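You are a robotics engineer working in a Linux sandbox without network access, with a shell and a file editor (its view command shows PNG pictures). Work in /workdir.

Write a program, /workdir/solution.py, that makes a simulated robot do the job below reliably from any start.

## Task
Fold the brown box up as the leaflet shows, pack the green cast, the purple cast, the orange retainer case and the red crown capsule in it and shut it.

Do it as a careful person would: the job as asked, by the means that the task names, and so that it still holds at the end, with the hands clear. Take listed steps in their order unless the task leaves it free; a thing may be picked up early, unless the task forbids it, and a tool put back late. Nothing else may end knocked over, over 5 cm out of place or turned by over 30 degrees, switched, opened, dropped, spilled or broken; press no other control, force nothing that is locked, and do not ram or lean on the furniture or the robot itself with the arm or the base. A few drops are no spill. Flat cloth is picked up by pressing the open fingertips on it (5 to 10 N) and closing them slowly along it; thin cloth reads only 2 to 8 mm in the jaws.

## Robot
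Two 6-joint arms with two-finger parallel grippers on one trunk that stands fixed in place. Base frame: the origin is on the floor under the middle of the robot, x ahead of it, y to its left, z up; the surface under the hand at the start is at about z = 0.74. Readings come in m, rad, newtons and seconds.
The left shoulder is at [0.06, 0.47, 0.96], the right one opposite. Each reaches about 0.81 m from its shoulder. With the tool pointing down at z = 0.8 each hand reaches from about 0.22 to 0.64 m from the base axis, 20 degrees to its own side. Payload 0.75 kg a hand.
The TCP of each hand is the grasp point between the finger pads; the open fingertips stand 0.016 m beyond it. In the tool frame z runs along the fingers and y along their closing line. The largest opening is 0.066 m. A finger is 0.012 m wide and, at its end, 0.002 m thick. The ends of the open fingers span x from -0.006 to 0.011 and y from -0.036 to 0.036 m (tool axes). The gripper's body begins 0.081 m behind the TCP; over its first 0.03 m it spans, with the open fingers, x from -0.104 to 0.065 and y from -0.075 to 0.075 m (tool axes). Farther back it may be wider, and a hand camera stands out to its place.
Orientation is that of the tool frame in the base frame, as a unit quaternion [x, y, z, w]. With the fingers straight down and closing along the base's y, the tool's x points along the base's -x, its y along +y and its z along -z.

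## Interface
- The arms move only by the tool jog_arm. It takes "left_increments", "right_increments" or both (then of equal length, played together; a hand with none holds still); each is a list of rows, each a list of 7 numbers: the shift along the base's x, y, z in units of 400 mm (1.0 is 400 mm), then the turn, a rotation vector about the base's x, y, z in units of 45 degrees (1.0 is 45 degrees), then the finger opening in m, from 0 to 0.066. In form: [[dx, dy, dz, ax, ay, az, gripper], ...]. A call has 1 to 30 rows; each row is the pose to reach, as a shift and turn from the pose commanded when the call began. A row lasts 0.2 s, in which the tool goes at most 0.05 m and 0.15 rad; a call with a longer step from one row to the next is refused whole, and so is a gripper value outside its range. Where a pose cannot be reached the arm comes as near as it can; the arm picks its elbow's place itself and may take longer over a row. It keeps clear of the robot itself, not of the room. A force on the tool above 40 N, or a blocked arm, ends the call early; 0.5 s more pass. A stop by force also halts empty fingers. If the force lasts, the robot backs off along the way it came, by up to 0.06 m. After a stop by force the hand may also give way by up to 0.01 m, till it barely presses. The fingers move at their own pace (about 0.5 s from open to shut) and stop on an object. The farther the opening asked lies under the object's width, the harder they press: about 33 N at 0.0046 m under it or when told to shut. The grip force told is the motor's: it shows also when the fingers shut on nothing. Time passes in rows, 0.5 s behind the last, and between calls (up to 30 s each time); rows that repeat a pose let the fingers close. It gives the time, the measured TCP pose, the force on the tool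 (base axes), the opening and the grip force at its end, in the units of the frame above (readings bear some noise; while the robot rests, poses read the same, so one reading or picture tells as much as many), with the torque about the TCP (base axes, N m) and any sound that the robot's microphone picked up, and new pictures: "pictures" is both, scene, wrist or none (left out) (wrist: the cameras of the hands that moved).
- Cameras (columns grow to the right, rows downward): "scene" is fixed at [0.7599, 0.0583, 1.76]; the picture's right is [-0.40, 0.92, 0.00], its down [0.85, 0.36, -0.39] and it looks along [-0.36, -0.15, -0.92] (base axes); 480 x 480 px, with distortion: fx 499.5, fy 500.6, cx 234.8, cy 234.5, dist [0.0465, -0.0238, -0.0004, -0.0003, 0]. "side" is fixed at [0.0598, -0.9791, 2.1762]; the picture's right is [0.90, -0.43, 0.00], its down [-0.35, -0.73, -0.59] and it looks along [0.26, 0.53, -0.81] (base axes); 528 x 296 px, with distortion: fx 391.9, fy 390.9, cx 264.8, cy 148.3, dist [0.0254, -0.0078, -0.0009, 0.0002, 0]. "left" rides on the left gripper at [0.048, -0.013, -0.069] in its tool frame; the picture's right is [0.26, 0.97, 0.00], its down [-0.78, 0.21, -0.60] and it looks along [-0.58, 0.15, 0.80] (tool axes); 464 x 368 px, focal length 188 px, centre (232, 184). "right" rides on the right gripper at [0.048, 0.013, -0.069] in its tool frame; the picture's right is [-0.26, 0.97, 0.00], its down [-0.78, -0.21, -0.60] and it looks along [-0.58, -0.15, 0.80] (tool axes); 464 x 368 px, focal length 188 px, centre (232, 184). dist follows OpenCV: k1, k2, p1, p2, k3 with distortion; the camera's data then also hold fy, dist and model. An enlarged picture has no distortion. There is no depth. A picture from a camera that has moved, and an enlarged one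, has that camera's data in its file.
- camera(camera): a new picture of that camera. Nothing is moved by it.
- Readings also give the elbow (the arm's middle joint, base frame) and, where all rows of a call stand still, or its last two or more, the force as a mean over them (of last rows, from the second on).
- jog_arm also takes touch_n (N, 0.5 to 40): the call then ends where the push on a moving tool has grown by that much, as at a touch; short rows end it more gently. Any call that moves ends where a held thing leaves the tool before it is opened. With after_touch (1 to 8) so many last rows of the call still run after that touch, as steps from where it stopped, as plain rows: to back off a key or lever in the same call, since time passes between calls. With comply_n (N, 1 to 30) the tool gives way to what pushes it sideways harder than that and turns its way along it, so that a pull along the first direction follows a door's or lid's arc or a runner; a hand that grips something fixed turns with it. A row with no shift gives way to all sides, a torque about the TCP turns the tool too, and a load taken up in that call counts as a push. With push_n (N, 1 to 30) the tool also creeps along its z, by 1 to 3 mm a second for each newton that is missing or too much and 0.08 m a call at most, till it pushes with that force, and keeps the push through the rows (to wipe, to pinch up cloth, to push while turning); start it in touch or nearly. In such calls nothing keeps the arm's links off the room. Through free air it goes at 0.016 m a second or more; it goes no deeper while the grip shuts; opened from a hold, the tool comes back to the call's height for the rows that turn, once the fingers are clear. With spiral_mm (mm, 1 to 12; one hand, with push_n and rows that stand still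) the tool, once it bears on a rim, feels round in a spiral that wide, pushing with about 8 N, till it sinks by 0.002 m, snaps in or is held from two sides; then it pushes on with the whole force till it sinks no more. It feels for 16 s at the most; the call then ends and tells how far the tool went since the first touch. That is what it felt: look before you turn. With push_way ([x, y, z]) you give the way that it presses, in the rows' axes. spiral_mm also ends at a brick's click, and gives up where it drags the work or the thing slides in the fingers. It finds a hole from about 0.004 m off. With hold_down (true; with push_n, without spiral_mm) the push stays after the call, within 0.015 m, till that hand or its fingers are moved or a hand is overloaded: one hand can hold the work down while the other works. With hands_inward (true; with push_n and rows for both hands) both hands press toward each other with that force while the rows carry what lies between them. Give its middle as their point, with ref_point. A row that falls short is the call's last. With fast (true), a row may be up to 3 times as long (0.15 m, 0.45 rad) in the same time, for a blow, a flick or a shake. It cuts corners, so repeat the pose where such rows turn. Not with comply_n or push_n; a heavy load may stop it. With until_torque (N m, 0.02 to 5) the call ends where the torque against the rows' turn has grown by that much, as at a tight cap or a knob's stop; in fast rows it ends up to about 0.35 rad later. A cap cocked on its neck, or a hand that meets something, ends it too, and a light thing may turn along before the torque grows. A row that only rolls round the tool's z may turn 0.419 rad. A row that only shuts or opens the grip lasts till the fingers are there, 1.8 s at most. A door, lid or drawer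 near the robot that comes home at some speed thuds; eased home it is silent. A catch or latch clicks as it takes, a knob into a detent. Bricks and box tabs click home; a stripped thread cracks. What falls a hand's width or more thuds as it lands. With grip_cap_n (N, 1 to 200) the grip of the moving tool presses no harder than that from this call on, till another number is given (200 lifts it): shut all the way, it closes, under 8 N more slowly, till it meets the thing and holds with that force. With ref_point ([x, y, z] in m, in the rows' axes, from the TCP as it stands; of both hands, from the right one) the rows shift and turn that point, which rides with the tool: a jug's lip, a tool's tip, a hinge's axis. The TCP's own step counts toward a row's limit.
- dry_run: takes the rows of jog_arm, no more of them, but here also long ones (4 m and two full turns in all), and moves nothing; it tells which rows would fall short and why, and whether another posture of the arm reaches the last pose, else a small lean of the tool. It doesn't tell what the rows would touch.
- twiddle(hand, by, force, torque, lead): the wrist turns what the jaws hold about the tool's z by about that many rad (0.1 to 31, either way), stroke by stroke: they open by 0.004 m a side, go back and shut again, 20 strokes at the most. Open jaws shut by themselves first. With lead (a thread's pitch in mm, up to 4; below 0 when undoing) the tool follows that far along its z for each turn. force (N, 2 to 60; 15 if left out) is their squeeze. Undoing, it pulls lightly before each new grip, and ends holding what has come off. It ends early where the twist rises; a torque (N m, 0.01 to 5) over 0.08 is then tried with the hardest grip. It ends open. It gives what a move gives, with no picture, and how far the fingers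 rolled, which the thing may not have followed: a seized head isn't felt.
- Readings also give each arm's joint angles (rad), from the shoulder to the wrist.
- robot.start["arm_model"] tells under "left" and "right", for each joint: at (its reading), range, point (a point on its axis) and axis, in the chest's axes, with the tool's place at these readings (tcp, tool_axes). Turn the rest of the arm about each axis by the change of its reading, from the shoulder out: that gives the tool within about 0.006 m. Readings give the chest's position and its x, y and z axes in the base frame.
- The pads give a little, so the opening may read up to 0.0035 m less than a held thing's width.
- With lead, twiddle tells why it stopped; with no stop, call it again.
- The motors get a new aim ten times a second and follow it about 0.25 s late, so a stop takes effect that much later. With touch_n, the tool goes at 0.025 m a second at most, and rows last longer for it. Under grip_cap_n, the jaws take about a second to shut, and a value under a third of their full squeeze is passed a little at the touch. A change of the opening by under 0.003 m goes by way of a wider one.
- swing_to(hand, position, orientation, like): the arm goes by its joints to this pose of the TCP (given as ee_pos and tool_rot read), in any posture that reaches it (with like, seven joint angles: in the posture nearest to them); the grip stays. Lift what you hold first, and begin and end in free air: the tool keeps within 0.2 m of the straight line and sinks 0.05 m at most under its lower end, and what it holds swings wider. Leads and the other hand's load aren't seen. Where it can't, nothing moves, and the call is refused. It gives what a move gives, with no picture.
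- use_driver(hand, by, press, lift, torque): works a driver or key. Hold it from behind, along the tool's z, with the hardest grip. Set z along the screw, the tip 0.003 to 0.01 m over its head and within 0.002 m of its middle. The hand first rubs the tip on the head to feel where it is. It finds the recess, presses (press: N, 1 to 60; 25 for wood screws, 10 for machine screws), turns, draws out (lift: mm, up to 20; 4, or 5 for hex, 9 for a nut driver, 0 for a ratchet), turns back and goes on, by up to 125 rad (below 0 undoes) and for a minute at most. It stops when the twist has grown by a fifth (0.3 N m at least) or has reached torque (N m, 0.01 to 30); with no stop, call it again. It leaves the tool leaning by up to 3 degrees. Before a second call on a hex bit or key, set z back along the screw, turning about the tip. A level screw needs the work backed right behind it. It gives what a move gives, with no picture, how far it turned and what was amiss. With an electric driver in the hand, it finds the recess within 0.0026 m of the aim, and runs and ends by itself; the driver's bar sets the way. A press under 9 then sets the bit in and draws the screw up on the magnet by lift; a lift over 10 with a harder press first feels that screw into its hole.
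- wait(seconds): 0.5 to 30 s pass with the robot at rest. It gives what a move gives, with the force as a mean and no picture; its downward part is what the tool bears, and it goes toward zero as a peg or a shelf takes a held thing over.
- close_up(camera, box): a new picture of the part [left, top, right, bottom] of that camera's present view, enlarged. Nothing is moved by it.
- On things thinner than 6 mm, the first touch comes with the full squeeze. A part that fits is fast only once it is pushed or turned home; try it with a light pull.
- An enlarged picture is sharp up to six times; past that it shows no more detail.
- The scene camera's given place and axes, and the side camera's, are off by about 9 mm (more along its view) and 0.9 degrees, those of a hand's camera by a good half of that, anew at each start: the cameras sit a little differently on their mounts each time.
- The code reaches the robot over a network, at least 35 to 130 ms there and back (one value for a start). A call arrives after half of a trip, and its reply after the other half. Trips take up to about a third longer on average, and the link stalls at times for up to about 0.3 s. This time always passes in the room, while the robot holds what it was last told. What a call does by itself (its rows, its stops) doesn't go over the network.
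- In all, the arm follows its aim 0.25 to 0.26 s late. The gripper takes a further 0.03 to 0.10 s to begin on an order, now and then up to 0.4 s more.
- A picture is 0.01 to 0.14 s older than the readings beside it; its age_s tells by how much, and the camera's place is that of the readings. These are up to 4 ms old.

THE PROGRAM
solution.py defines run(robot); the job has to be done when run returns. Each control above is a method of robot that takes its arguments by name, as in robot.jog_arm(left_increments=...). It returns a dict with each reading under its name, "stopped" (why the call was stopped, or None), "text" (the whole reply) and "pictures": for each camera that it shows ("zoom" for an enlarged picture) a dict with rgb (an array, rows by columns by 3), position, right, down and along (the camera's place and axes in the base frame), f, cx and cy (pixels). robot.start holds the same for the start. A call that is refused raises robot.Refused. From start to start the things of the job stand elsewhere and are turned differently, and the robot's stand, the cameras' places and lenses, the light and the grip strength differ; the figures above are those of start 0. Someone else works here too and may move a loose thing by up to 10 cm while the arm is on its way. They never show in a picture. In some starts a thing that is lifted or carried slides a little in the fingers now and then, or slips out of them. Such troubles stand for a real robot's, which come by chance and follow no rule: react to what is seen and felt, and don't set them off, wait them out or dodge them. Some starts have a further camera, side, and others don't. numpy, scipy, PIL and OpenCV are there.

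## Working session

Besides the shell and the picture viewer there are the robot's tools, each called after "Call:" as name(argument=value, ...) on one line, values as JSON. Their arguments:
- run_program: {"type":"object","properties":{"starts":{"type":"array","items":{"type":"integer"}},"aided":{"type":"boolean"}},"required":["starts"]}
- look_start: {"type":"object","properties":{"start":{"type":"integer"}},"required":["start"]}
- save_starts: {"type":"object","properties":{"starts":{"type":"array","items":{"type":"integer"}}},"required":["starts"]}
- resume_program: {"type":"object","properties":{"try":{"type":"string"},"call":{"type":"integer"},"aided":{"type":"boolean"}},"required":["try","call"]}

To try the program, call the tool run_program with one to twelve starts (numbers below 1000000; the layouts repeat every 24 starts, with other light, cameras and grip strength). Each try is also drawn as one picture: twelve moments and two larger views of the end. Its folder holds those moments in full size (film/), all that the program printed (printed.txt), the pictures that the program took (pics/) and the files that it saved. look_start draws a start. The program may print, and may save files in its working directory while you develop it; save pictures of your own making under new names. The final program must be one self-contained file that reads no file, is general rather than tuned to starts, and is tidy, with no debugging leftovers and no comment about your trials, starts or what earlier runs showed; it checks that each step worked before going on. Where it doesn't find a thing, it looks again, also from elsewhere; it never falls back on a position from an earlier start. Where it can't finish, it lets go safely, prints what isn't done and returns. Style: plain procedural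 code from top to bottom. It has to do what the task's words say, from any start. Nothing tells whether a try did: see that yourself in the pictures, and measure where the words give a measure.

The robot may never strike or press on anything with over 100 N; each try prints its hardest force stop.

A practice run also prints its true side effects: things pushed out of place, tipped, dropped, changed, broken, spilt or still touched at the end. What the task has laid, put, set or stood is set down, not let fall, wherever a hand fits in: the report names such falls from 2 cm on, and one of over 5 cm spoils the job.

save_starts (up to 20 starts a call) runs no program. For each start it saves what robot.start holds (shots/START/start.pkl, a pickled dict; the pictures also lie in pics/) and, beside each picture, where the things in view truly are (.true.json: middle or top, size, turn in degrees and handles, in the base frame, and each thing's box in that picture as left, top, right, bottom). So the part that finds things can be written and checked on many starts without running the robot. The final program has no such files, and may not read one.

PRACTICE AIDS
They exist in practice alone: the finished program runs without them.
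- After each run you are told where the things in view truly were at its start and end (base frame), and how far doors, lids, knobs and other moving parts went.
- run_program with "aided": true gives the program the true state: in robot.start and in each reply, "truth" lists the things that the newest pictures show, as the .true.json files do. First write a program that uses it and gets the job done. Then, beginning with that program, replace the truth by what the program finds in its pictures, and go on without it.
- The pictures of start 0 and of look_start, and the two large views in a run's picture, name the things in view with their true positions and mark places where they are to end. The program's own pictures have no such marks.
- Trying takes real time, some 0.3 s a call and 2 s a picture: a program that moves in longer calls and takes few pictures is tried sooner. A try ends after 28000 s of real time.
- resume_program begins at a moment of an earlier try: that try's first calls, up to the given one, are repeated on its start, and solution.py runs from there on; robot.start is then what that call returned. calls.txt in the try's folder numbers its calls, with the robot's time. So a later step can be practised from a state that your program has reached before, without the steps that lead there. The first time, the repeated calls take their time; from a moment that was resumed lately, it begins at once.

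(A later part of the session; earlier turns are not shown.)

Call:
run_program(starts=[3,21,22,8], aided=true)

```text
start 3: the program ran to its end; ended at 513 s after 235 calls; force stops 0; side effects: none; picture: runs/030_start3/film.png
truly, at the start (base frame, m): brown box middle [0.308, -0.007, 0.741], turned 0.0 degrees; green cast middle [0.351, -0.233, 0.758], turned -85.0 degrees; brown box inside top [0.308, -0.006, 0.743], turned 0.0 degrees; purple cast middle [0.46, -0.308, 0.758], turned -85.0 degrees; orange retainer case middle [0.454, -0.222, 0.757], turned -85.0 degrees; red crown capsule middle [0.361, -0.322, 0.755], turned -85.0 degrees; brown box left side middle [0.194, -0.006, 0.741], turned to 0.0 degrees (shut 90.0, open 0.0); brown box front wall middle [0.307, -0.112, 0.741], turned to -0.0 degrees (shut 90.0, open 0.0); brown box back wall middle [0.309, 0.097, 0.741], turned to -0.0 degrees (shut 90.0, open 0.0); brown box wall top middle [0.307, -0.137, 0.741], turned to -0.0 degrees (shut 90.0, open 0.0); brown box right side middle [0.422, -0.008, 0.741], turned to 0.0 degrees (shut 90.0, open 0.0); brown box left back ear middle [0.195, 0.097, 0.741], turned to 0.0 degrees (shut 90.0, open 0.0); brown box left front ear middle [0.193, -0.113, 0.741], turned to -0.0 degrees (shut 90.0, open 0.0); brown box inner wall middle [0.307, -0.163, 0.741], turned to 0.0 degrees (shut 90.0, open 0.0); brown box right back ear middle [0.423, 0.095, 0.741], turned to 0.0 degrees (shut 90.0, open 0.0); brown box right front ear middle [0.421, -0.115, 0.741], turned to -0.0 degrees (shut 90.0, open 0.0)
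truly, at the end (base frame, m): brown box middle [0.393, 0.046, 0.741], turned -2.0 degrees; green cast middle [0.351, -0.234, 0.758], turned -85.0 degrees; brown box inside top [0.393, 0.048, 0.743], turned -2.0 degrees; purple cast middle [0.46, -0.308, 0.758], turned -85.0 degrees; orange retainer case middle [0.453, -0.222, 0.757], turned -85.0 degrees; red crown capsule middle [0.361, -0.322, 0.755], turned -85.0 degrees; teal t-shirt middle [0.336, -0.55, 0.785], its own corners (two of the hem, then the upper outer ends) [[0.38, -0.414, 0.746], [0.354, -0.55, 0.745], [0.259, -0.464, 0.747], [0.415, -0.48, 0.745]], the middle of its top edge [0.327, -0.69, 0.753], 13% lying open; folded teal t-shirt middle [0.399, 0.511, 0.769], turned -90.0 degrees; dispatch tray middle [0.406, -0.271, 0.746], turned -85.0 degrees; brown box lid flap middle [0.403, 0.343, 0.742], turned to 0.5 degrees (shut 90.0, open 0.0); folded teal t-shirt middle [0.407, 0.507, 0.749], turned -91.0 degrees; brown box left lid wing middle [0.296, 0.255, 0.742], turned to 1.1 degrees (shut 90.0, open 0.0); grey laundry basket middle [0.465, -0.55, 0.765], turned -90.0 degrees; brown box lid middle [0.4, 0.249, 0.742], turned to -0.1 degrees (shut 90.0, open 0.0); brown box left back ear middle [0.297, 0.151, 0.764], turned to -17.4 degrees (shut 90.0, open 0.0); teal t-shirt middle [0.586, -0.55, 0.785], its own corners (two of the hem, then the upper outer ends) [[0.61, -0.41, 0.746], [0.604, -0.548, 0.745], [0.498, -0.476, 0.747], [0.654, -0.471, 0.745]], the middle of its top edge [0.596, -0.69, 0.753], 13% lying open
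truly, parts that move: brown box left side turns from 90 (shut) to 0 (open) degrees: 0 at the start, 0 to 148.3 on the way, 88 at the end; brown box front wall turns from 90 (shut) to 0 (open) degrees: -0 at the start, -0.1 to 90.9 on the way, 51.2 at the end; brown box back wall turns from 90 (shut) to 0 (open) degrees: -0 at the start, -0.1 to 11 on the way, 0.1 at the end; brown box wall top turns from 90 (shut) to 0 (open) degrees: -0 at the start, -0 to 97.9 on the way, 55.3 at the end; brown box right side turns from 90 (shut) to 0 (open) degrees: 0 at the start, 0 to 147.6 on the way, 87.6 at the end; brown box left back ear turns from 90 (shut) to 0 (open) degrees: 0 at the start, -34.8 to 1.8 on the way, -17.4 at the end; brown box left front ear turns from 90 (shut) to 0 (open) degrees: -0 at the start, -34.8 to 140.5 on the way, 85.6 at the end; brown box inner wall turns from 90 (shut) to 0 (open) degrees: 0 at the start, 0 to 62.7 on the way, 32.2 at the end
pitch 0.83 roll 2.92 lift 0.81 
pinched 0.002
      T ([0.39, 0.028, 0.741], -2.0, 0) nfe=140 ns=90 fbe=-15 nbe=-18 fs=88
LOOK [ 0.3873  0.0271 -0.0405] {'far side': (87, 39)}
      T ([0.391, 0.029, 0.742], -2.0, 0) nbe=-18
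MARK ears t 446.7
  hook 6 11.599392133200126 -0.0012083121741203046 -0.0015001591570923817
(42.02414567800395, 0.08869900342985276)
      T ([0.391, 0.029, 0.741], -2.0, 0) iw=11 wt=13 fw=32 ffe=84 nfe=84 fs=88 fbe=-15 ns=88 nbe=-18
(82.15789629111697, 0.04499990217962815)
      T ([0.391, 0.029, 0.741], -2.0, 0) wt=2 fw=84 ffe=89 nfe=89 fs=85 fbe=-15 ns=86 nbe=-18
      T ([0.39, 0.029, 0.741], -2.0, 0) fw=47 fs=85 fbe=-15 ns=86 ffe=84 nbe=-17 nfe=84
MARK front t 477.4
[  1.  -91.9  89.4] 0.0554 [-0.8, -2.3, -6.9]
      T ([0.39, 0.029, 0.741], -2.0, 0) iw=3 wt=3 fw=83 ffe=88 fs=84 nfe=88 fbe=-15 ns=85 nbe=-17
[ -0.4 -72.9  86.3] 0.0554 [-6.8, -9.8, 1.5]
      T ([0.39, 0.029, 0.741], -2.0, 0) iw=7 wt=9 fw=91 ffe=91 nfe=90 fs=84 fbe=-15 ns=85 nbe=-17
[ -0.5 -58.8  76.5] 0.0554 [-3.0, -7.7, 5.8]
      T ([0.39, 0.029, 0.741], -2.0, 0) iw=13 wt=28 fw=91 ffe=92 nfe=92 fs=84 fbe=-15 ns=85 nbe=-17
[ -1.  -49.1  59.6] 0.0558 [-6.0, -6.2, 6.3]
      T ([0.39, 0.029, 0.741], -2.0, 0) wt=58 iw=12 fw=91 ffe=96 nfe=96 fs=85 fbe=-15 ns=85 nbe=-17
[ -0.9 -50.5  48.9] 0.0421 [-6.0, -7.0, 6.7]
      T ([0.39, 0.029, 0.741], -2.0, 0) wt=79 iw=12 fw=88 ffe=95 nfe=95 fs=87 fbe=-15 ns=87 nbe=-17
[ -1.  -52.7  35.1] 0.0394 [-5.4, -8.7, 8.6]
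      T ([0.39, 0.029, 0.741], -2.0, 0) wt=98 iw=20 fw=87 ffe=90 nfe=90 fs=90 fbe=-15 ns=90 nbe=-17
[ -4.8 -51.4  24.5] 0.0347 [-7.1, -7.6, 5.9]
      T ([0.39, 0.029, 0.741], -2.0, 0) wt=98 iw=36 fw=88 nfe=90 ffe=90 fs=90 fbe=-15 ns=90 nbe=-17
   >> stopped in row 3 (right hand): the held thing left the tool; the commanded pose is now the measured one
[ -4.4 -59.4  18.6] 0.0257 [7.6, 13.6, -2.4]
      T ([0.39, 0.029, 0.741], -2.0, 0) iw=51 wt=97 fw=88 nfe=90 ffe=90 fs=90 fbe=-15 ns=90 nbe=-17
[ -3.5 -63.6  21.7] 0.0191 [-9.4, -9.7, 1.4]
      T ([0.391, 0.029, 0.744], -2.0, 2) iw=62 fw=89 wt=97 bw=2 nfe=90 ffe=90 fs=90 fbe=-15 ns=90 nbe=-17
0.0191
      T ([0.391, 0.03, 0.743], -2.0, 1) iw=63 fw=89 wt=96 nfe=90 ffe=90 fs=90 fbe=-15 ns=90 nbe=-17
      T ([0.393, 0.046, 0.741], -2.0, 0) iw=32 wt=55 fw=51 fs=88 nfe=86 ns=88 ffe=85 fbe=-15 nbe=-17
refound 0.8440998 [ 0.39    0.044  -0.0405] [ 0.3873  0.0271 -0.0405]
LOOK [ 0.3903  0.0444 -0.0344] {}
      T ([0.393, 0.046, 0.741], -2.0, 0) nbe=-17
MARK locked t 512.9

start 21: the program ran to its end; ended at 599 s after 267 calls; force stops 1, the hardest at 40 N; side effects: none; picture: runs/030_start21/film.png
truly, at the start (base frame, m): brown box middle [0.409, 0.042, 0.741], turned 28.0 degrees; green cast middle [0.315, -0.22, 0.758], turned -99.0 degrees; brown box inside top [0.408, 0.044, 0.743], turned 28.0 degrees; purple cast middle [0.403, -0.319, 0.758], turned -99.0 degrees; orange retainer case middle [0.418, -0.235, 0.757], turned -99.0 degrees; red crown capsule middle [0.303, -0.308, 0.755], turned -99.0 degrees; teal t-shirt middle [0.386, -0.55, 0.785], its own corners (two of the hem, then the upper outer ends) [[0.43, -0.414, 0.746], [0.404, -0.55, 0.745], [0.309, -0.464, 0.747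], [0.465, -0.48, 0.745]], the middle of its top edge [0.377, -0.69, 0.753], 13% lying open; brown box left side middle [0.308, -0.012, 0.741], turned to 0.0 degrees (shut 90.0, open 0.0); brown box left back ear middle [0.26, 0.08, 0.741], turned to 0.0 degrees (shut 90.0, open 0.0); grey laundry basket middle [0.515, -0.55, 0.765], turned -90.0 degrees; dispatch tray middle [0.36, -0.27, 0.746], turned -99.0 degrees; brown box left front ear middle [0.359, -0.106, 0.741], turned to -0.0 degrees (shut 90.0, open 0.0); brown box back wall middle [0.36, 0.134, 0.741], turned to -0.0 degrees (shut 90.0, open 0.0); teal t-shirt middle [0.636, -0.55, 0.785], its own corners (two of the hem, then the upper outer ends) [[0.66, -0.41, 0.746], [0.654, -0.548, 0.745], [0.548, -0.476, 0.747], [0.704, -0.471, 0.745]], the middle of its top edge [0.646, -0.69, 0.753], 13% lying open; brown box front wall middle [0.458, -0.05, 0.741], turned to -0.0 degrees (shut 90.0, open 0.0); brown box left lid wing middle [0.22, 0.175, 0.741], turned to 0.0 degrees (shut 90.0, open 0.0)
truly, at the end (base frame, m): brown box middle [0.385, 0.027, 0.741], turned -2.0 degrees; green cast middle [0.315, -0.22, 0.758], turned -99.0 degrees; brown box inside top [0.385, 0.029, 0.743], turned -2.0 degrees; purple cast middle [0.403, -0.319, 0.758], turned -99.0 degrees; orange retainer case middle [0.418, -0.235, 0.757], turned -99.0 degrees; red crown capsule middle [0.303, -0.308, 0.755], turned -99.0 degrees; teal t-shirt middle [0.386, -0.55, 0.785], its own corners (two of the hem, then the upper outer ends) [[0.43, -0.414, 0.746], [0.404, -0.55, 0.745], [0.309, -0.464, 0.747], [0.465, -0.48, 0.745]], the middle of its top edge [0.377, -0.69, 0.753], 13% lying open; folded teal t-shirt middle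 [0.449, 0.504, 0.769], turned -90.0 degrees; brown box lid flap middle [0.395, 0.325, 0.742], turned to 0.5 degrees (shut 90.0, open 0.0); dispatch tray middle [0.36, -0.27, 0.746], turned -99.0 degrees; folded teal t-shirt middle [0.457, 0.507, 0.749], turned -91.0 degrees; brown box left lid wing middle [0.288, 0.237, 0.742], turned to 1.2 degrees (shut 90.0, open 0.0); brown box lid middle [0.392, 0.231, 0.742], turned to -0.1 degrees (shut 90.0, open 0.0); grey laundry basket middle [0.515, -0.55, 0.765], turned -90.0 degrees; brown box left back ear middle [0.287, 0.133, 0.764], turned to -21.9 degrees (shut 90.0, open 0.0); brown box right lid wing middle [0.496, 0.23, 0.742], turned to 1.1 degrees (shut 90.0, open 0.0)
truly, parts that move: brown box left side turns from 90 (shut) to 0 (open) degrees: 0 at the start, 0 to 149.9 on the way, 89.2 at the end; brown box left back ear turns from 90 (shut) to 0 (open) degrees: 0 at the start, -43.1 to 1.8 on the way, -21.9 at the end; brown box left front ear turns from 90 (shut) to 0 (open) degrees: -0 at the start, -43.1 to 140.3 on the way, 86.6 at the end; brown box back wall turns from 90 (shut) to 0 (open) degrees: -0 at the start, -0.1 to 11.3 on the way, 0.1 at the end; brown box front wall turns from 90 (shut) to 0 (open) degrees: -0 at the start, -0.1 to 90.7 on the way, 51 at the end; brown box left lid wing turns from 90 (shut) to 0 (open) degrees: 0 at the start, 0 to 4.4 on the way, 1.2 at the end; brown box lid flap turns from 90 (shut) to 0 (open) degrees: 0 at the start, -0.6 to 0.5 on the way, 0.5 at the end; brown box right lid wing turns from 90 (shut) to 0 (open) degrees: 0 at the start, 0 to 3.4 on the way, 1.1 at the end
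 travel<fold_ear<go reach 0.553 pitch 1.22 roll 2.92 lift 1.02 
  !! right move<fold_ear<go reach 0.444 pitch 0.91 roll 2.92 lift 0.81 
  !! right fold_ear<go<run reach 0.443 pitch 0.83 roll 2.92 lift 0.81 
pinched 0.002
      T ([0.385, 0.027, 0.741], -2.0, 0) nfe=140 ns=90 fbe=-17 nbe=-22 fs=88
LOOK [ 0.3863  0.0273 -0.0353] {'far side': (88, 39)}
      T ([0.385, 0.027, 0.741], -2.0, 0) nbe=-22
MARK ears t 529.4
  hook 6 12.546215726812036 -0.0015378552789479666 -0.002355322848805144
(42.84992642876708, 0.08891719826842095)
      T ([0.385, 0.027, 0.741], -2.0, 0) iw=11 wt=12 fw=33 ffe=83 nfe=84 fs=88 fbe=-17 ns=89 nbe=-22
(83.57874687570757, 0.04550343849512018)
      T ([0.385, 0.027, 0.741], -2.0, 0) wt=2 fw=84 ffe=89 nfe=89 fs=85 fbe=-17 ns=86 nbe=-22
      T ([0.385, 0.027, 0.741], -2.0, 0) fw=46 fs=85 fbe=-17 ns=86 ffe=83 nbe=-22 nfe=84
MARK front t 561.3
[  0.2 -91.7  88.3] 0.0561 [-0.2, -1.9, -5.5]
      T ([0.385, 0.027, 0.741], -2.0, 0) iw=3 wt=4 fw=82 ffe=88 fs=84 nfe=88 fbe=-17 ns=85 nbe=-22
[ -0.8 -72.2  87.2] 0.0561 [-6.8, -9.3, 2.4]
      T ([0.385, 0.027, 0.741], -2.0, 0) iw=7 wt=9 fw=91 ffe=91 nfe=90 fs=84 fbe=-17 ns=85 nbe=-22
[ -0.5 -59.7  78.3] 0.0564 [-5.6, -8.2, 7.7]
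      T ([0.385, 0.027, 0.741], -2.0, 0) iw=13 wt=25 fw=91 ffe=92 nfe=91 fs=84 fbe=-17 ns=85 nbe=-22
[ -0.8 -49.4  60.6] 0.0568 [-3.6, -3.9, 7.9]
      T ([0.385, 0.027, 0.741], -2.0, 0) wt=58 iw=13 fw=90 ffe=96 nfe=94 fs=84 fbe=-17 ns=86 nbe=-22
[ -0.8 -50.6  48.2] 0.0422 [-5.5, -6.7, 5.2]
      T ([0.385, 0.027, 0.741], -2.0, 0) wt=82 iw=12 fw=88 ffe=94 nfe=94 fs=88 fbe=-17 ns=88 nbe=-22
[ -1.  -52.8  35.4] 0.0394 [-5.6, -7.7, 9.0]
      T ([0.385, 0.027, 0.741], -2.0, 0) wt=98 iw=22 fw=88 ffe=90 nfe=90 fs=90 fbe=-17 ns=90 nbe=-22
[ -4.9 -52.   22.4] 0.0347 [-5.3, -5.4, 4.4]
      T ([0.385, 0.027, 0.741], -2.0, 0) iw=40 wt=98 fw=88 nfe=90 ffe=90 fs=90 fbe=-17 ns=90 nbe=-22
[ -3.4 -57.7  18.7] 0.0252 [-7.5, -8.5, 6.5]
      T ([0.385, 0.027, 0.741], -2.0, 0) iw=53 wt=97 fw=88 nfe=90 ffe=90 fs=90 fbe=-17 ns=90 nbe=-22
[ -3.1 -62.9  17.6] 0.0197 [-8.4, -9.4, 5.0]
      T ([0.385, 0.027, 0.741], -2.0, 0) iw=63 fw=89 wt=96 ffe=90 nfe=90 fs=90 fbe=-17 ns=90 nbe=-22
0.0194
      T ([0.385, 0.027, 0.741], -2.0, 0) iw=64 fw=89 wt=95 ffe=90 nfe=90 fs=90 fbe=-17 ns=90 nbe=-22
      T ([0.385, 0.027, 0.741], -2.0, 0) iw=34 wt=56 fw=51 nfe=87 ffe=85 fs=88 fbe=-17 ns=89 nbe=-22
LOOK [ 0.3864  0.0278 -0.0341] {}
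      T ([0.385, 0.027, 0.741], -2.0, 0) nbe=-22
MARK locked t 599.3

start 22: the program ran to its end; ended at 594 s after 260 calls; force stops 0; side effects: none; picture: runs/030_start22/film.png
truly, at the start (base frame, m): brown box middle [0.439, 0.025, 0.741], turned -6.0 degrees; green cast middle [0.446, -0.232, 0.758], turned -91.0 degrees; brown box inside top [0.439, 0.027, 0.743], turned -6.0 degrees; purple cast middle [0.547, -0.317, 0.758], turned -91.0 degrees; orange retainer case middle [0.549, -0.231, 0.757], turned -91.0 degrees; red crown capsule middle [0.447, -0.321, 0.755], turned -91.0 degrees; brown box left side middle [0.326, 0.036, 0.741], turned to 0.0 degrees (shut 90.0, open 0.0); brown box left back ear middle [0.336, 0.14, 0.741], turned to 0.0 degrees (shut 90.0, open 0.0); brown box left front ear middle [0.315, -0.07, 0.741], turned to -0.0 degrees (shut 90.0, open 0.0); brown box back wall middle [0.449, 0.129, 0.741], turned to -0.0 degrees (shut 90.0, open 0.0); brown box front wall middle [0.429, -0.078, 0.741], turned to -0.0 degrees (shut 90.0, open 0.0); teal t-shirt middle [0.486, -0.55, 0.785], its own corners (two of the hem, then the upper outer ends) [[0.53, -0.414, 0.746], [0.504, -0.55, 0.745], [0.409, -0.464, 0.747], [0.565, -0.48, 0.745]], the middle of its top edge [0.477, -0.69, 0.753], 13% lying open; brown box wall top middle [0.427, -0.104, 0.741], turned to -0.0 degrees (shut 90.0, open 0.0); dispatch tray middle [0.497, -0.274, 0.746], turned -91.0 degrees; brown box inner wall middle [0.424, -0.129, 0.741], turned to 0.0 degrees (shut 90.0, open 0.0); brown box right side middle [0.553, 0.014, 0.741], turned to 0.0 degrees (shut 90.0, open 0.0)
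truly, at the end (base frame, m): brown box middle [0.386, 0.056, 0.742], turned -2.0 degrees; green cast middle [0.446, -0.232, 0.758], turned -91.0 degrees; brown box inside top [0.386, 0.057, 0.743], turned -2.0 degrees; purple cast middle [0.547, -0.317, 0.758], turned -91.0 degrees; orange retainer case middle [0.549, -0.231, 0.757], turned -91.0 degrees; red crown capsule middle [0.447, -0.321, 0.755], turned -91.0 degrees; brown box lid flap middle [0.396, 0.353, 0.742], turned to 0.4 degrees (shut 90.0, open 0.0); brown box left lid wing middle [0.288, 0.265, 0.742], turned to 0.4 degrees (shut 90.0, open 0.0); brown box lid middle [0.392, 0.259, 0.741], turned to 0.0 degrees (shut 90.0, open 0.0); teal t-shirt middle [0.486, -0.55, 0.785], its own corners (two of the hem, then the upper outer ends) [[0.53, -0.414, 0.746], [0.504, -0.55, 0.745], [0.409, -0.464, 0.747], [0.565, -0.48, 0.745]], the middle of its top edge [0.477, -0.69, 0.753], 13% lying open; brown box left back ear middle [0.275, 0.163, 0.741], turned to 0.8 degrees (shut 90.0, open 0.0); folded teal t-shirt middle [0.552, 0.502, 0.769], turned -89.0 degrees; dispatch tray middle [0.497, -0.274, 0.746], turned -91.0 degrees; folded teal t-shirt middle [0.557, 0.507, 0.749], turned -91.0 degrees; brown box right lid wing middle [0.497, 0.258, 0.742], turned to 0.7 degrees (shut 90.0, open 0.0); brown box back wall middle [0.389, 0.16, 0.741], turned to -0.0 degrees (shut 90.0, open 0.0)
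truly, parts that move: brown box left side turns from 90 (shut) to 0 (open) degrees: 0 at the start, -1.6 to 1.4 on the way, -1.5 at the end; brown box left back ear turns from 90 (shut) to 0 (open) degrees: 0 at the start, 0 to 1.3 on the way, 0.8 at the end; brown box left front ear turns from 90 (shut) to 0 (open) degrees: -0 at the start, -0.1 to 0.1 on the way, -0.1 at the end; brown box back wall turns from 90 (shut) to 0 (open) degrees: -0 at the start, -0.1 to 2.1 on the way, -0 at the end; brown box front wall turns from 90 (shut) to 0 (open) degrees: -0 at the start, -0.1 to 140.7 on the way, 102 at the end; brown box wall top turns from 90 (shut) to 0 (open) degrees: -0 at the start, -0 to 10.8 on the way, 1.7 at the end; brown box inner wall turns from 90 (shut) to 0 (open) degrees: 0 at the start, 0 to 9.6 on the way, 1.6 at the end; brown box right side turns from 90 (shut) to 0 (open) degrees: 0 at the start, 0 to 6.6 on the way, 0.1 at the end
 [ 0.4176  0.0393 -0.3911] {'far side': (160, 0)}
  bend 157.37335635081325 147 9
      T ([0.422, 0.036, 0.741], -24.0, 0) 
      T ([0.421, 0.036, 0.741], -24.0, 0) 
refound 0.8378432 [ 0.446   0.028  -0.2864] [ 0.4176  0.0393 -0.3911]
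LOOK [ 0.445   0.0266 -0.2861] {'far side': (149, 0)}
      T ([0.421, 0.036, 0.741], -24.0, 0) 
MARK near t 370.7
refound 0.8428284 [ 0.358   0.036  -0.2712] [0.379  0.0303 0.0429]
placed [ 0.3657  0.0316 -0.247 ] [0.385 0.03  0.   ]
placed [ 0.3837  0.0306 -0.0189] [0.385 0.03  0.   ]
MARK p2 t 434.1
pinched 0.0
      T ([0.387, 0.031, 0.741], -1.0, 0) 
  !! right travel<fold_ear<go reach 0.553 pitch 1.21 roll 2.91 lift 1.02 
  !! right move<fold_ear<go reach 0.446 pitch 0.91 roll 2.91 lift 0.82 
  !! right fold_ear<go<run reach 0.445 pitch 0.83 roll 2.91 lift 0.82 
pinched 0.0
      T ([0.387, 0.031, 0.741], -1.0, 0) 
LOOK [ 0.3838  0.0304 -0.0185] {'far side': (156, 0)}
      T ([0.387, 0.03, 0.742], -1.0, 0) 
MARK ears t 525.3
  hook 6 12.625240412779874 -0.0025083462421793407 -0.00307848763239936
(42.54612405256873, 0.08950942621942046)
      T ([0.387, 0.031, 0.741], -1.0, 0) iw=10 wt=11 fw=34
(81.8181546547238, 0.04527860682043574)
      T ([0.387, 0.031, 0.741], -1.0, 0) wt=2 fw=82
      T ([0.387, 0.031, 0.741], -1.0, 0) fw=45
MARK front t 557.2
[ -0.2 -92.5  88.7] 0.0553 [0.5, -2.1, -5.8]
      T ([0.387, 0.031, 0.741], -1.0, 0) iw=3 wt=4 fw=81
[ -2.7 -72.5  85.3] 0.0556 [-7.7, -9.3, 2.5]
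      T ([0.387, 0.031, 0.741], -1.0, 0) iw=3 wt=4 fw=94
[ -2.6 -60.9  71.6] 0.0556 [-8.1, -8.0, 3.0]
      T ([0.387, 0.031, 0.741], -1.0, 0) iw=3 wt=4 fw=105
[ -3.2 -53.4  52.9] 0.0556 [-7.0, -8.0, 4.4]
      T ([0.387, 0.031, 0.741], -1.0, 0) wt=3 fw=119 iw=2
[ -3.1 -53.9  44.4] 0.0416 [-7.4, -8.7, 4.7]
      T ([0.387, 0.031, 0.741], -1.0, 0) wt=3 fw=124
[ -4.1 -55.5  27. ] 0.0395 [-7.0, -8.8, 5.8]
      T ([0.387, 0.032, 0.741], -1.0, 0) fw=138
[ -2.6 -54.1  25.3] 0.0339 [-2.8, -4.5, 12.3]
      T ([0.387, 0.032, 0.741], -1.0, 0) fw=141 ns=-2
[ -1.2 -60.7  21. ] 0.0241 [-8.3, -11.8, 10.3]
      T ([0.387, 0.032, 0.741], -1.0, 0) fw=140 ns=-2
[  0.2 -73.3  15. ] 0.0129 [-8.1, -13.6, 4.7]
      T ([0.387, 0.032, 0.741], -1.0, 0) fw=128 ns=-2
0.0
      T ([0.387, 0.032, 0.741], -1.0, 0) fw=111 ns=-2
      T ([0.387, 0.032, 0.741], -1.0, 0) iw=2 wt=2 fw=106 ns=-2
refound 0.7657783 [ 0.35    0.068  -0.1756] [ 0.3838  0.0304 -0.0185]
LOOK [ 0.3823  0.0562 -0.0318] {}
      T ([0.386, 0.056, 0.742], -2.0, 0) 
MARK locked t 593.8

start 8: the program crashed; ended at 217 s after 91 calls; force stops 0; side effects: post box left side is still touched; picture: runs/030_start8/film.png
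truly, at the start (base frame, m): brown box middle [0.351, 0.011, 0.741], turned -2.0 degrees; green cast middle [0.339, -0.219, 0.758], turned -92.0 degrees; brown box inside top [0.351, 0.013, 0.743], turned -2.0 degrees; purple cast middle [0.438, -0.306, 0.758], turned -92.0 degrees; orange retainer case middle [0.442, -0.22, 0.757], turned -92.0 degrees; red crown capsule middle [0.338, -0.308, 0.755], turned -92.0 degrees; brown box back wall middle [0.354, 0.116, 0.741], turned to -0.0 degrees (shut 90.0, open 0.0); brown box right side middle [0.465, 0.007, 0.741], turned to 0.0 degrees (shut 90.0, open 0.0); brown box left side middle [0.237, 0.015, 0.741], turned to 0.0 degrees (shut 90.0, open 0.0); brown box right back ear middle [0.468, 0.111, 0.741], turned to 0.0 degrees (shut 90.0, open 0.0); brown box left back ear middle [0.24, 0.119, 0.741], turned to 0.0 degrees (shut 90.0, open 0.0); brown box front wall middle [0.347, -0.093, 0.741], turned to -0.0 degrees (shut 90.0, open 0.0); dispatch tray middle [0.389, -0.262, 0.746], turned -92.0 degrees; brown box lid middle [0.358, 0.215, 0.741], turned to 0.0 degrees (shut 90.0, open 0.0); brown box wall top middle [0.346, -0.119, 0.741], turned to -0.0 degrees (shut 90.0, open 0.0); brown box right front ear middle [0.461, -0.099, 0.741], turned to -0.0 degrees (shut 90.0, open 0.0)
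truly, at the end (base frame, m): brown box middle [0.374, 0.04, 0.741], turned -23.0 degrees; green cast middle [0.339, -0.219, 0.758], turned -92.0 degrees; brown box inside top [0.375, 0.041, 0.743], turned -23.0 degrees; purple cast middle [0.438, -0.306, 0.758], turned -92.0 degrees; orange retainer case middle [0.442, -0.22, 0.757], turned -92.0 degrees; red crown capsule middle [0.338, -0.308, 0.755], turned -92.0 degrees; brown box left back ear middle [0.309, 0.179, 0.742], turned to 0.5 degrees (shut 90.0, open 0.0); brown box left side middle [0.269, 0.083, 0.741], turned to -0.0 degrees (shut 90.0, open 0.0); brown box back wall middle [0.414, 0.136, 0.741], turned to 0.1 degrees (shut 90.0, open 0.0); brown box left lid wing middle [0.357, 0.27, 0.742], turned to 0.4 degrees (shut 90.0, open 0.0); brown box left front ear middle [0.228, -0.015, 0.742], turned to 0.1 degrees (shut 90.0, open 0.0); brown box lid middle [0.452, 0.227, 0.742], turned to -0.1 degrees (shut 90.0, open 0.0); brown box front wall middle [0.334, -0.057, 0.742], turned to 0.4 degrees (shut 90.0, open 0.0); brown box wall top middle [0.324, -0.081, 0.742], turned to 1.1 degrees (shut 90.0, open 0.0); brown box right back ear middle [0.519, 0.091, 0.743], turned to 1.3 degrees (shut 90.0, open 0.0); brown box right side middle [0.48, -0.004, 0.742], turned to 1.7 degrees (shut 90.0, open 0.0)
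truly, parts that move: brown box back wall turns from 90 (shut) to 0 (open) degrees: -0 at the start, -0.1 to 2.2 on the way, 0.1 at the end; brown box right side turns from 90 (shut) to 0 (open) degrees: 0 at the start, 0 to 7 on the way, 1.7 at the end; brown box left side turns from 90 (shut) to 0 (open) degrees: 0 at the start, 0 to 1.1 on the way, -0 at the end; brown box right back ear turns from 90 (shut) to 0 (open) degrees: 0 at the start, 0 to 2.1 on the way, 1.3 at the end; brown box left back ear turns from 90 (shut) to 0 (open) degrees: 0 at the start, -0.1 to 0.5 on the way, 0.5 at the end; brown box front wall turns from 90 (shut) to 0 (open) degrees: -0 at the start, -0.1 to 0.4 on the way, 0.4 at the end; brown box lid turns from 90 (shut) to 0 (open) degrees: 0 at the start, -0.3 to 0.1 on the way, -0.1 at the end; brown box wall top turns from 90 (shut) to 0 (open) degrees: -0 at the start, -0 to 1.4 on the way, 1.1 at the end
  !! left move<survey<run reach 0.389 pitch 0.79 roll 2.90 lift 0.41 
0.95290136 [349 201 200 183 157 110 176 184 127 135 122 154  85]
MARK survey t 77.3
refound 0.9705996 [ 0.378   0.044  -0.3935] [ 0.3774  0.0482 -0.4982]
placed [ 0.3764  0.0434 -0.3822] [ 0.375   0.045  -0.4363]
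MARK placed t 110.4
  hook 6 7.220097920722296 -0.0018747899345337438 -0.0018262166328810447
(34.798005704903574, 0.22150341826232675)
      T ([0.375, 0.04, 0.742], -22.0, 0) fbe=2
LOOK [ 0.375   0.0414 -0.3808] {'far side': (2, 39)}
  bend 174.3128910781096 147 9
      T ([0.374, 0.039, 0.741], -23.0, 0) fs=2
      T ([0.374, 0.04, 0.741], -23.0, 0) fs=2
LOOK [ 0.3745  0.0417 -0.3847] {'far side': (-357, 39)}
MARK far t 208.9
  !! right travel<rock_box<crease_near_side reach 0.704 pitch 1.95 roll 0.63 lift 1.80 rail/table -5 finger/table -9
Traceback (most recent call last):
  File "solution.py", line 1014, in run
    place_blank(max(0.375,now['edge']+0.11),0.045,-25);mark('placed');go()
                                                                      ~~^^
  File "solution.py", line 1003, in go
    crease_near_side();lk('far side')
    ~~~~~~~~~~~~~~~~^^
  File "solution.py", line 832, in crease_near_side
    rock_box("right", point, axes, (-0.0915, 0, 0.0015), np.radians(-37) * Y)
    ~~~~~~~~^^^^^^^^^^^^^^^^^^^^^^^^^^^^^^^^^^^^^^^^^^^^^^^^^^^^^^^^^^^^^^^^^
  File "solution.py", line 712, in rock_box
    travel(hand, raised(pose, 0.04), 0.03)
    ~~~~~~^^^^^^^^^^^^^^^^^^^^^^^^^^^^^^^^
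  File "solution.py", line 579, in travel
    follow({hand: path}, {hand: [now[hand]["grip"]] * len(first) + [grip]})
    ~~~~~~^^^^^^^^^^^^^^^^^^^^^^^^^^^^^^^^^^^^^^^^^^^^^^^^^^^^^^^^^^^^^^^^^
  File "solution.py", line 992, in follow
    return _follow(paths,grips,forces,rest,**o)
  File "solution.py", line 183, in follow
    raise Trouble("a pose is out of the %s hand's reach" % hand)
<run_path>.Trouble: a pose is out of the right hand's reach
```

```bash
cd /workdir && ls && cat mk.sh && wc -l src/*.py dev/*.py && cat tmp/e.py
```

```text
__pycache__
dev
mk.sh
pics
runs
shots
solution.py
src
start0
tmp
#!/bin/bash
# usage: mk.sh exp.py [state.pkl ...]
cd /workdir; e=$1; shift; cat src/*.py dev/dev.py dev/check.py > solution.py
echo "BLOBS=[" >> solution.py; for f in "$@"; do echo "'$(base64 -w0 $f)'," >> solution.py; done; echo "]" >> solution.py
cat $e >> solution.py; python3 -m py_compile solution.py
  225 src/a_arm.py
   93 src/b_box.py
  228 src/c_see.py
  176 src/d_hands.py
  176 src/e_job.py
  213 dev/b_see_old.py
   45 dev/check.py
   49 dev/dev.py
   19 dev/fake.py
  112 dev/lib0.py
    9 dev/mont.py
   10 dev/tail.py
   49 dev/vis0.py
 1404 total
def both_park():
    for h in HANDS: park(h,0.1)
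def lk(*n,name=None):
    both_park();c=look(n);print('LOOK',now['box'],{k:(round(now['angles'].get(k,0)),c[k]) for k in n})
    if name: show(overview(),name)
def go():
    crease_far_side();lk('far side')
    fold_side(1);lk('far side');mark('far')
    crease_near_side();lk('far side')
    fold_side(-1);lk('far side',name='tr1');truth();mark('near')
    place_blank(max(0.385,now['edge']+0.075),0.03,0);mark('p2')
    press('left',(0,0.07,CARD),aim(-90,40,0),16)
    fold_ear(1,-1);fold_ear(-1,-1);release('left');lk('far side',name='tr2');truth((0,-0.06,0),0.13);mark('ears')
    press('left',(0,0.04,CARD),aim(-90,42,0),24)
    raise_front_wall();mark('front')
    roll_inner_wall();truth((0,-0.06,0),0.13)
    release('left');lk(name='tr');truth((0,-0.06,0),0.13);mark('locked')
def run(robot):
    begin(robot);prepare_cameras();survey();mark('survey')
    place_blank(max(0.375,now['edge']+0.11),0.045,-25);mark('placed');go()
```

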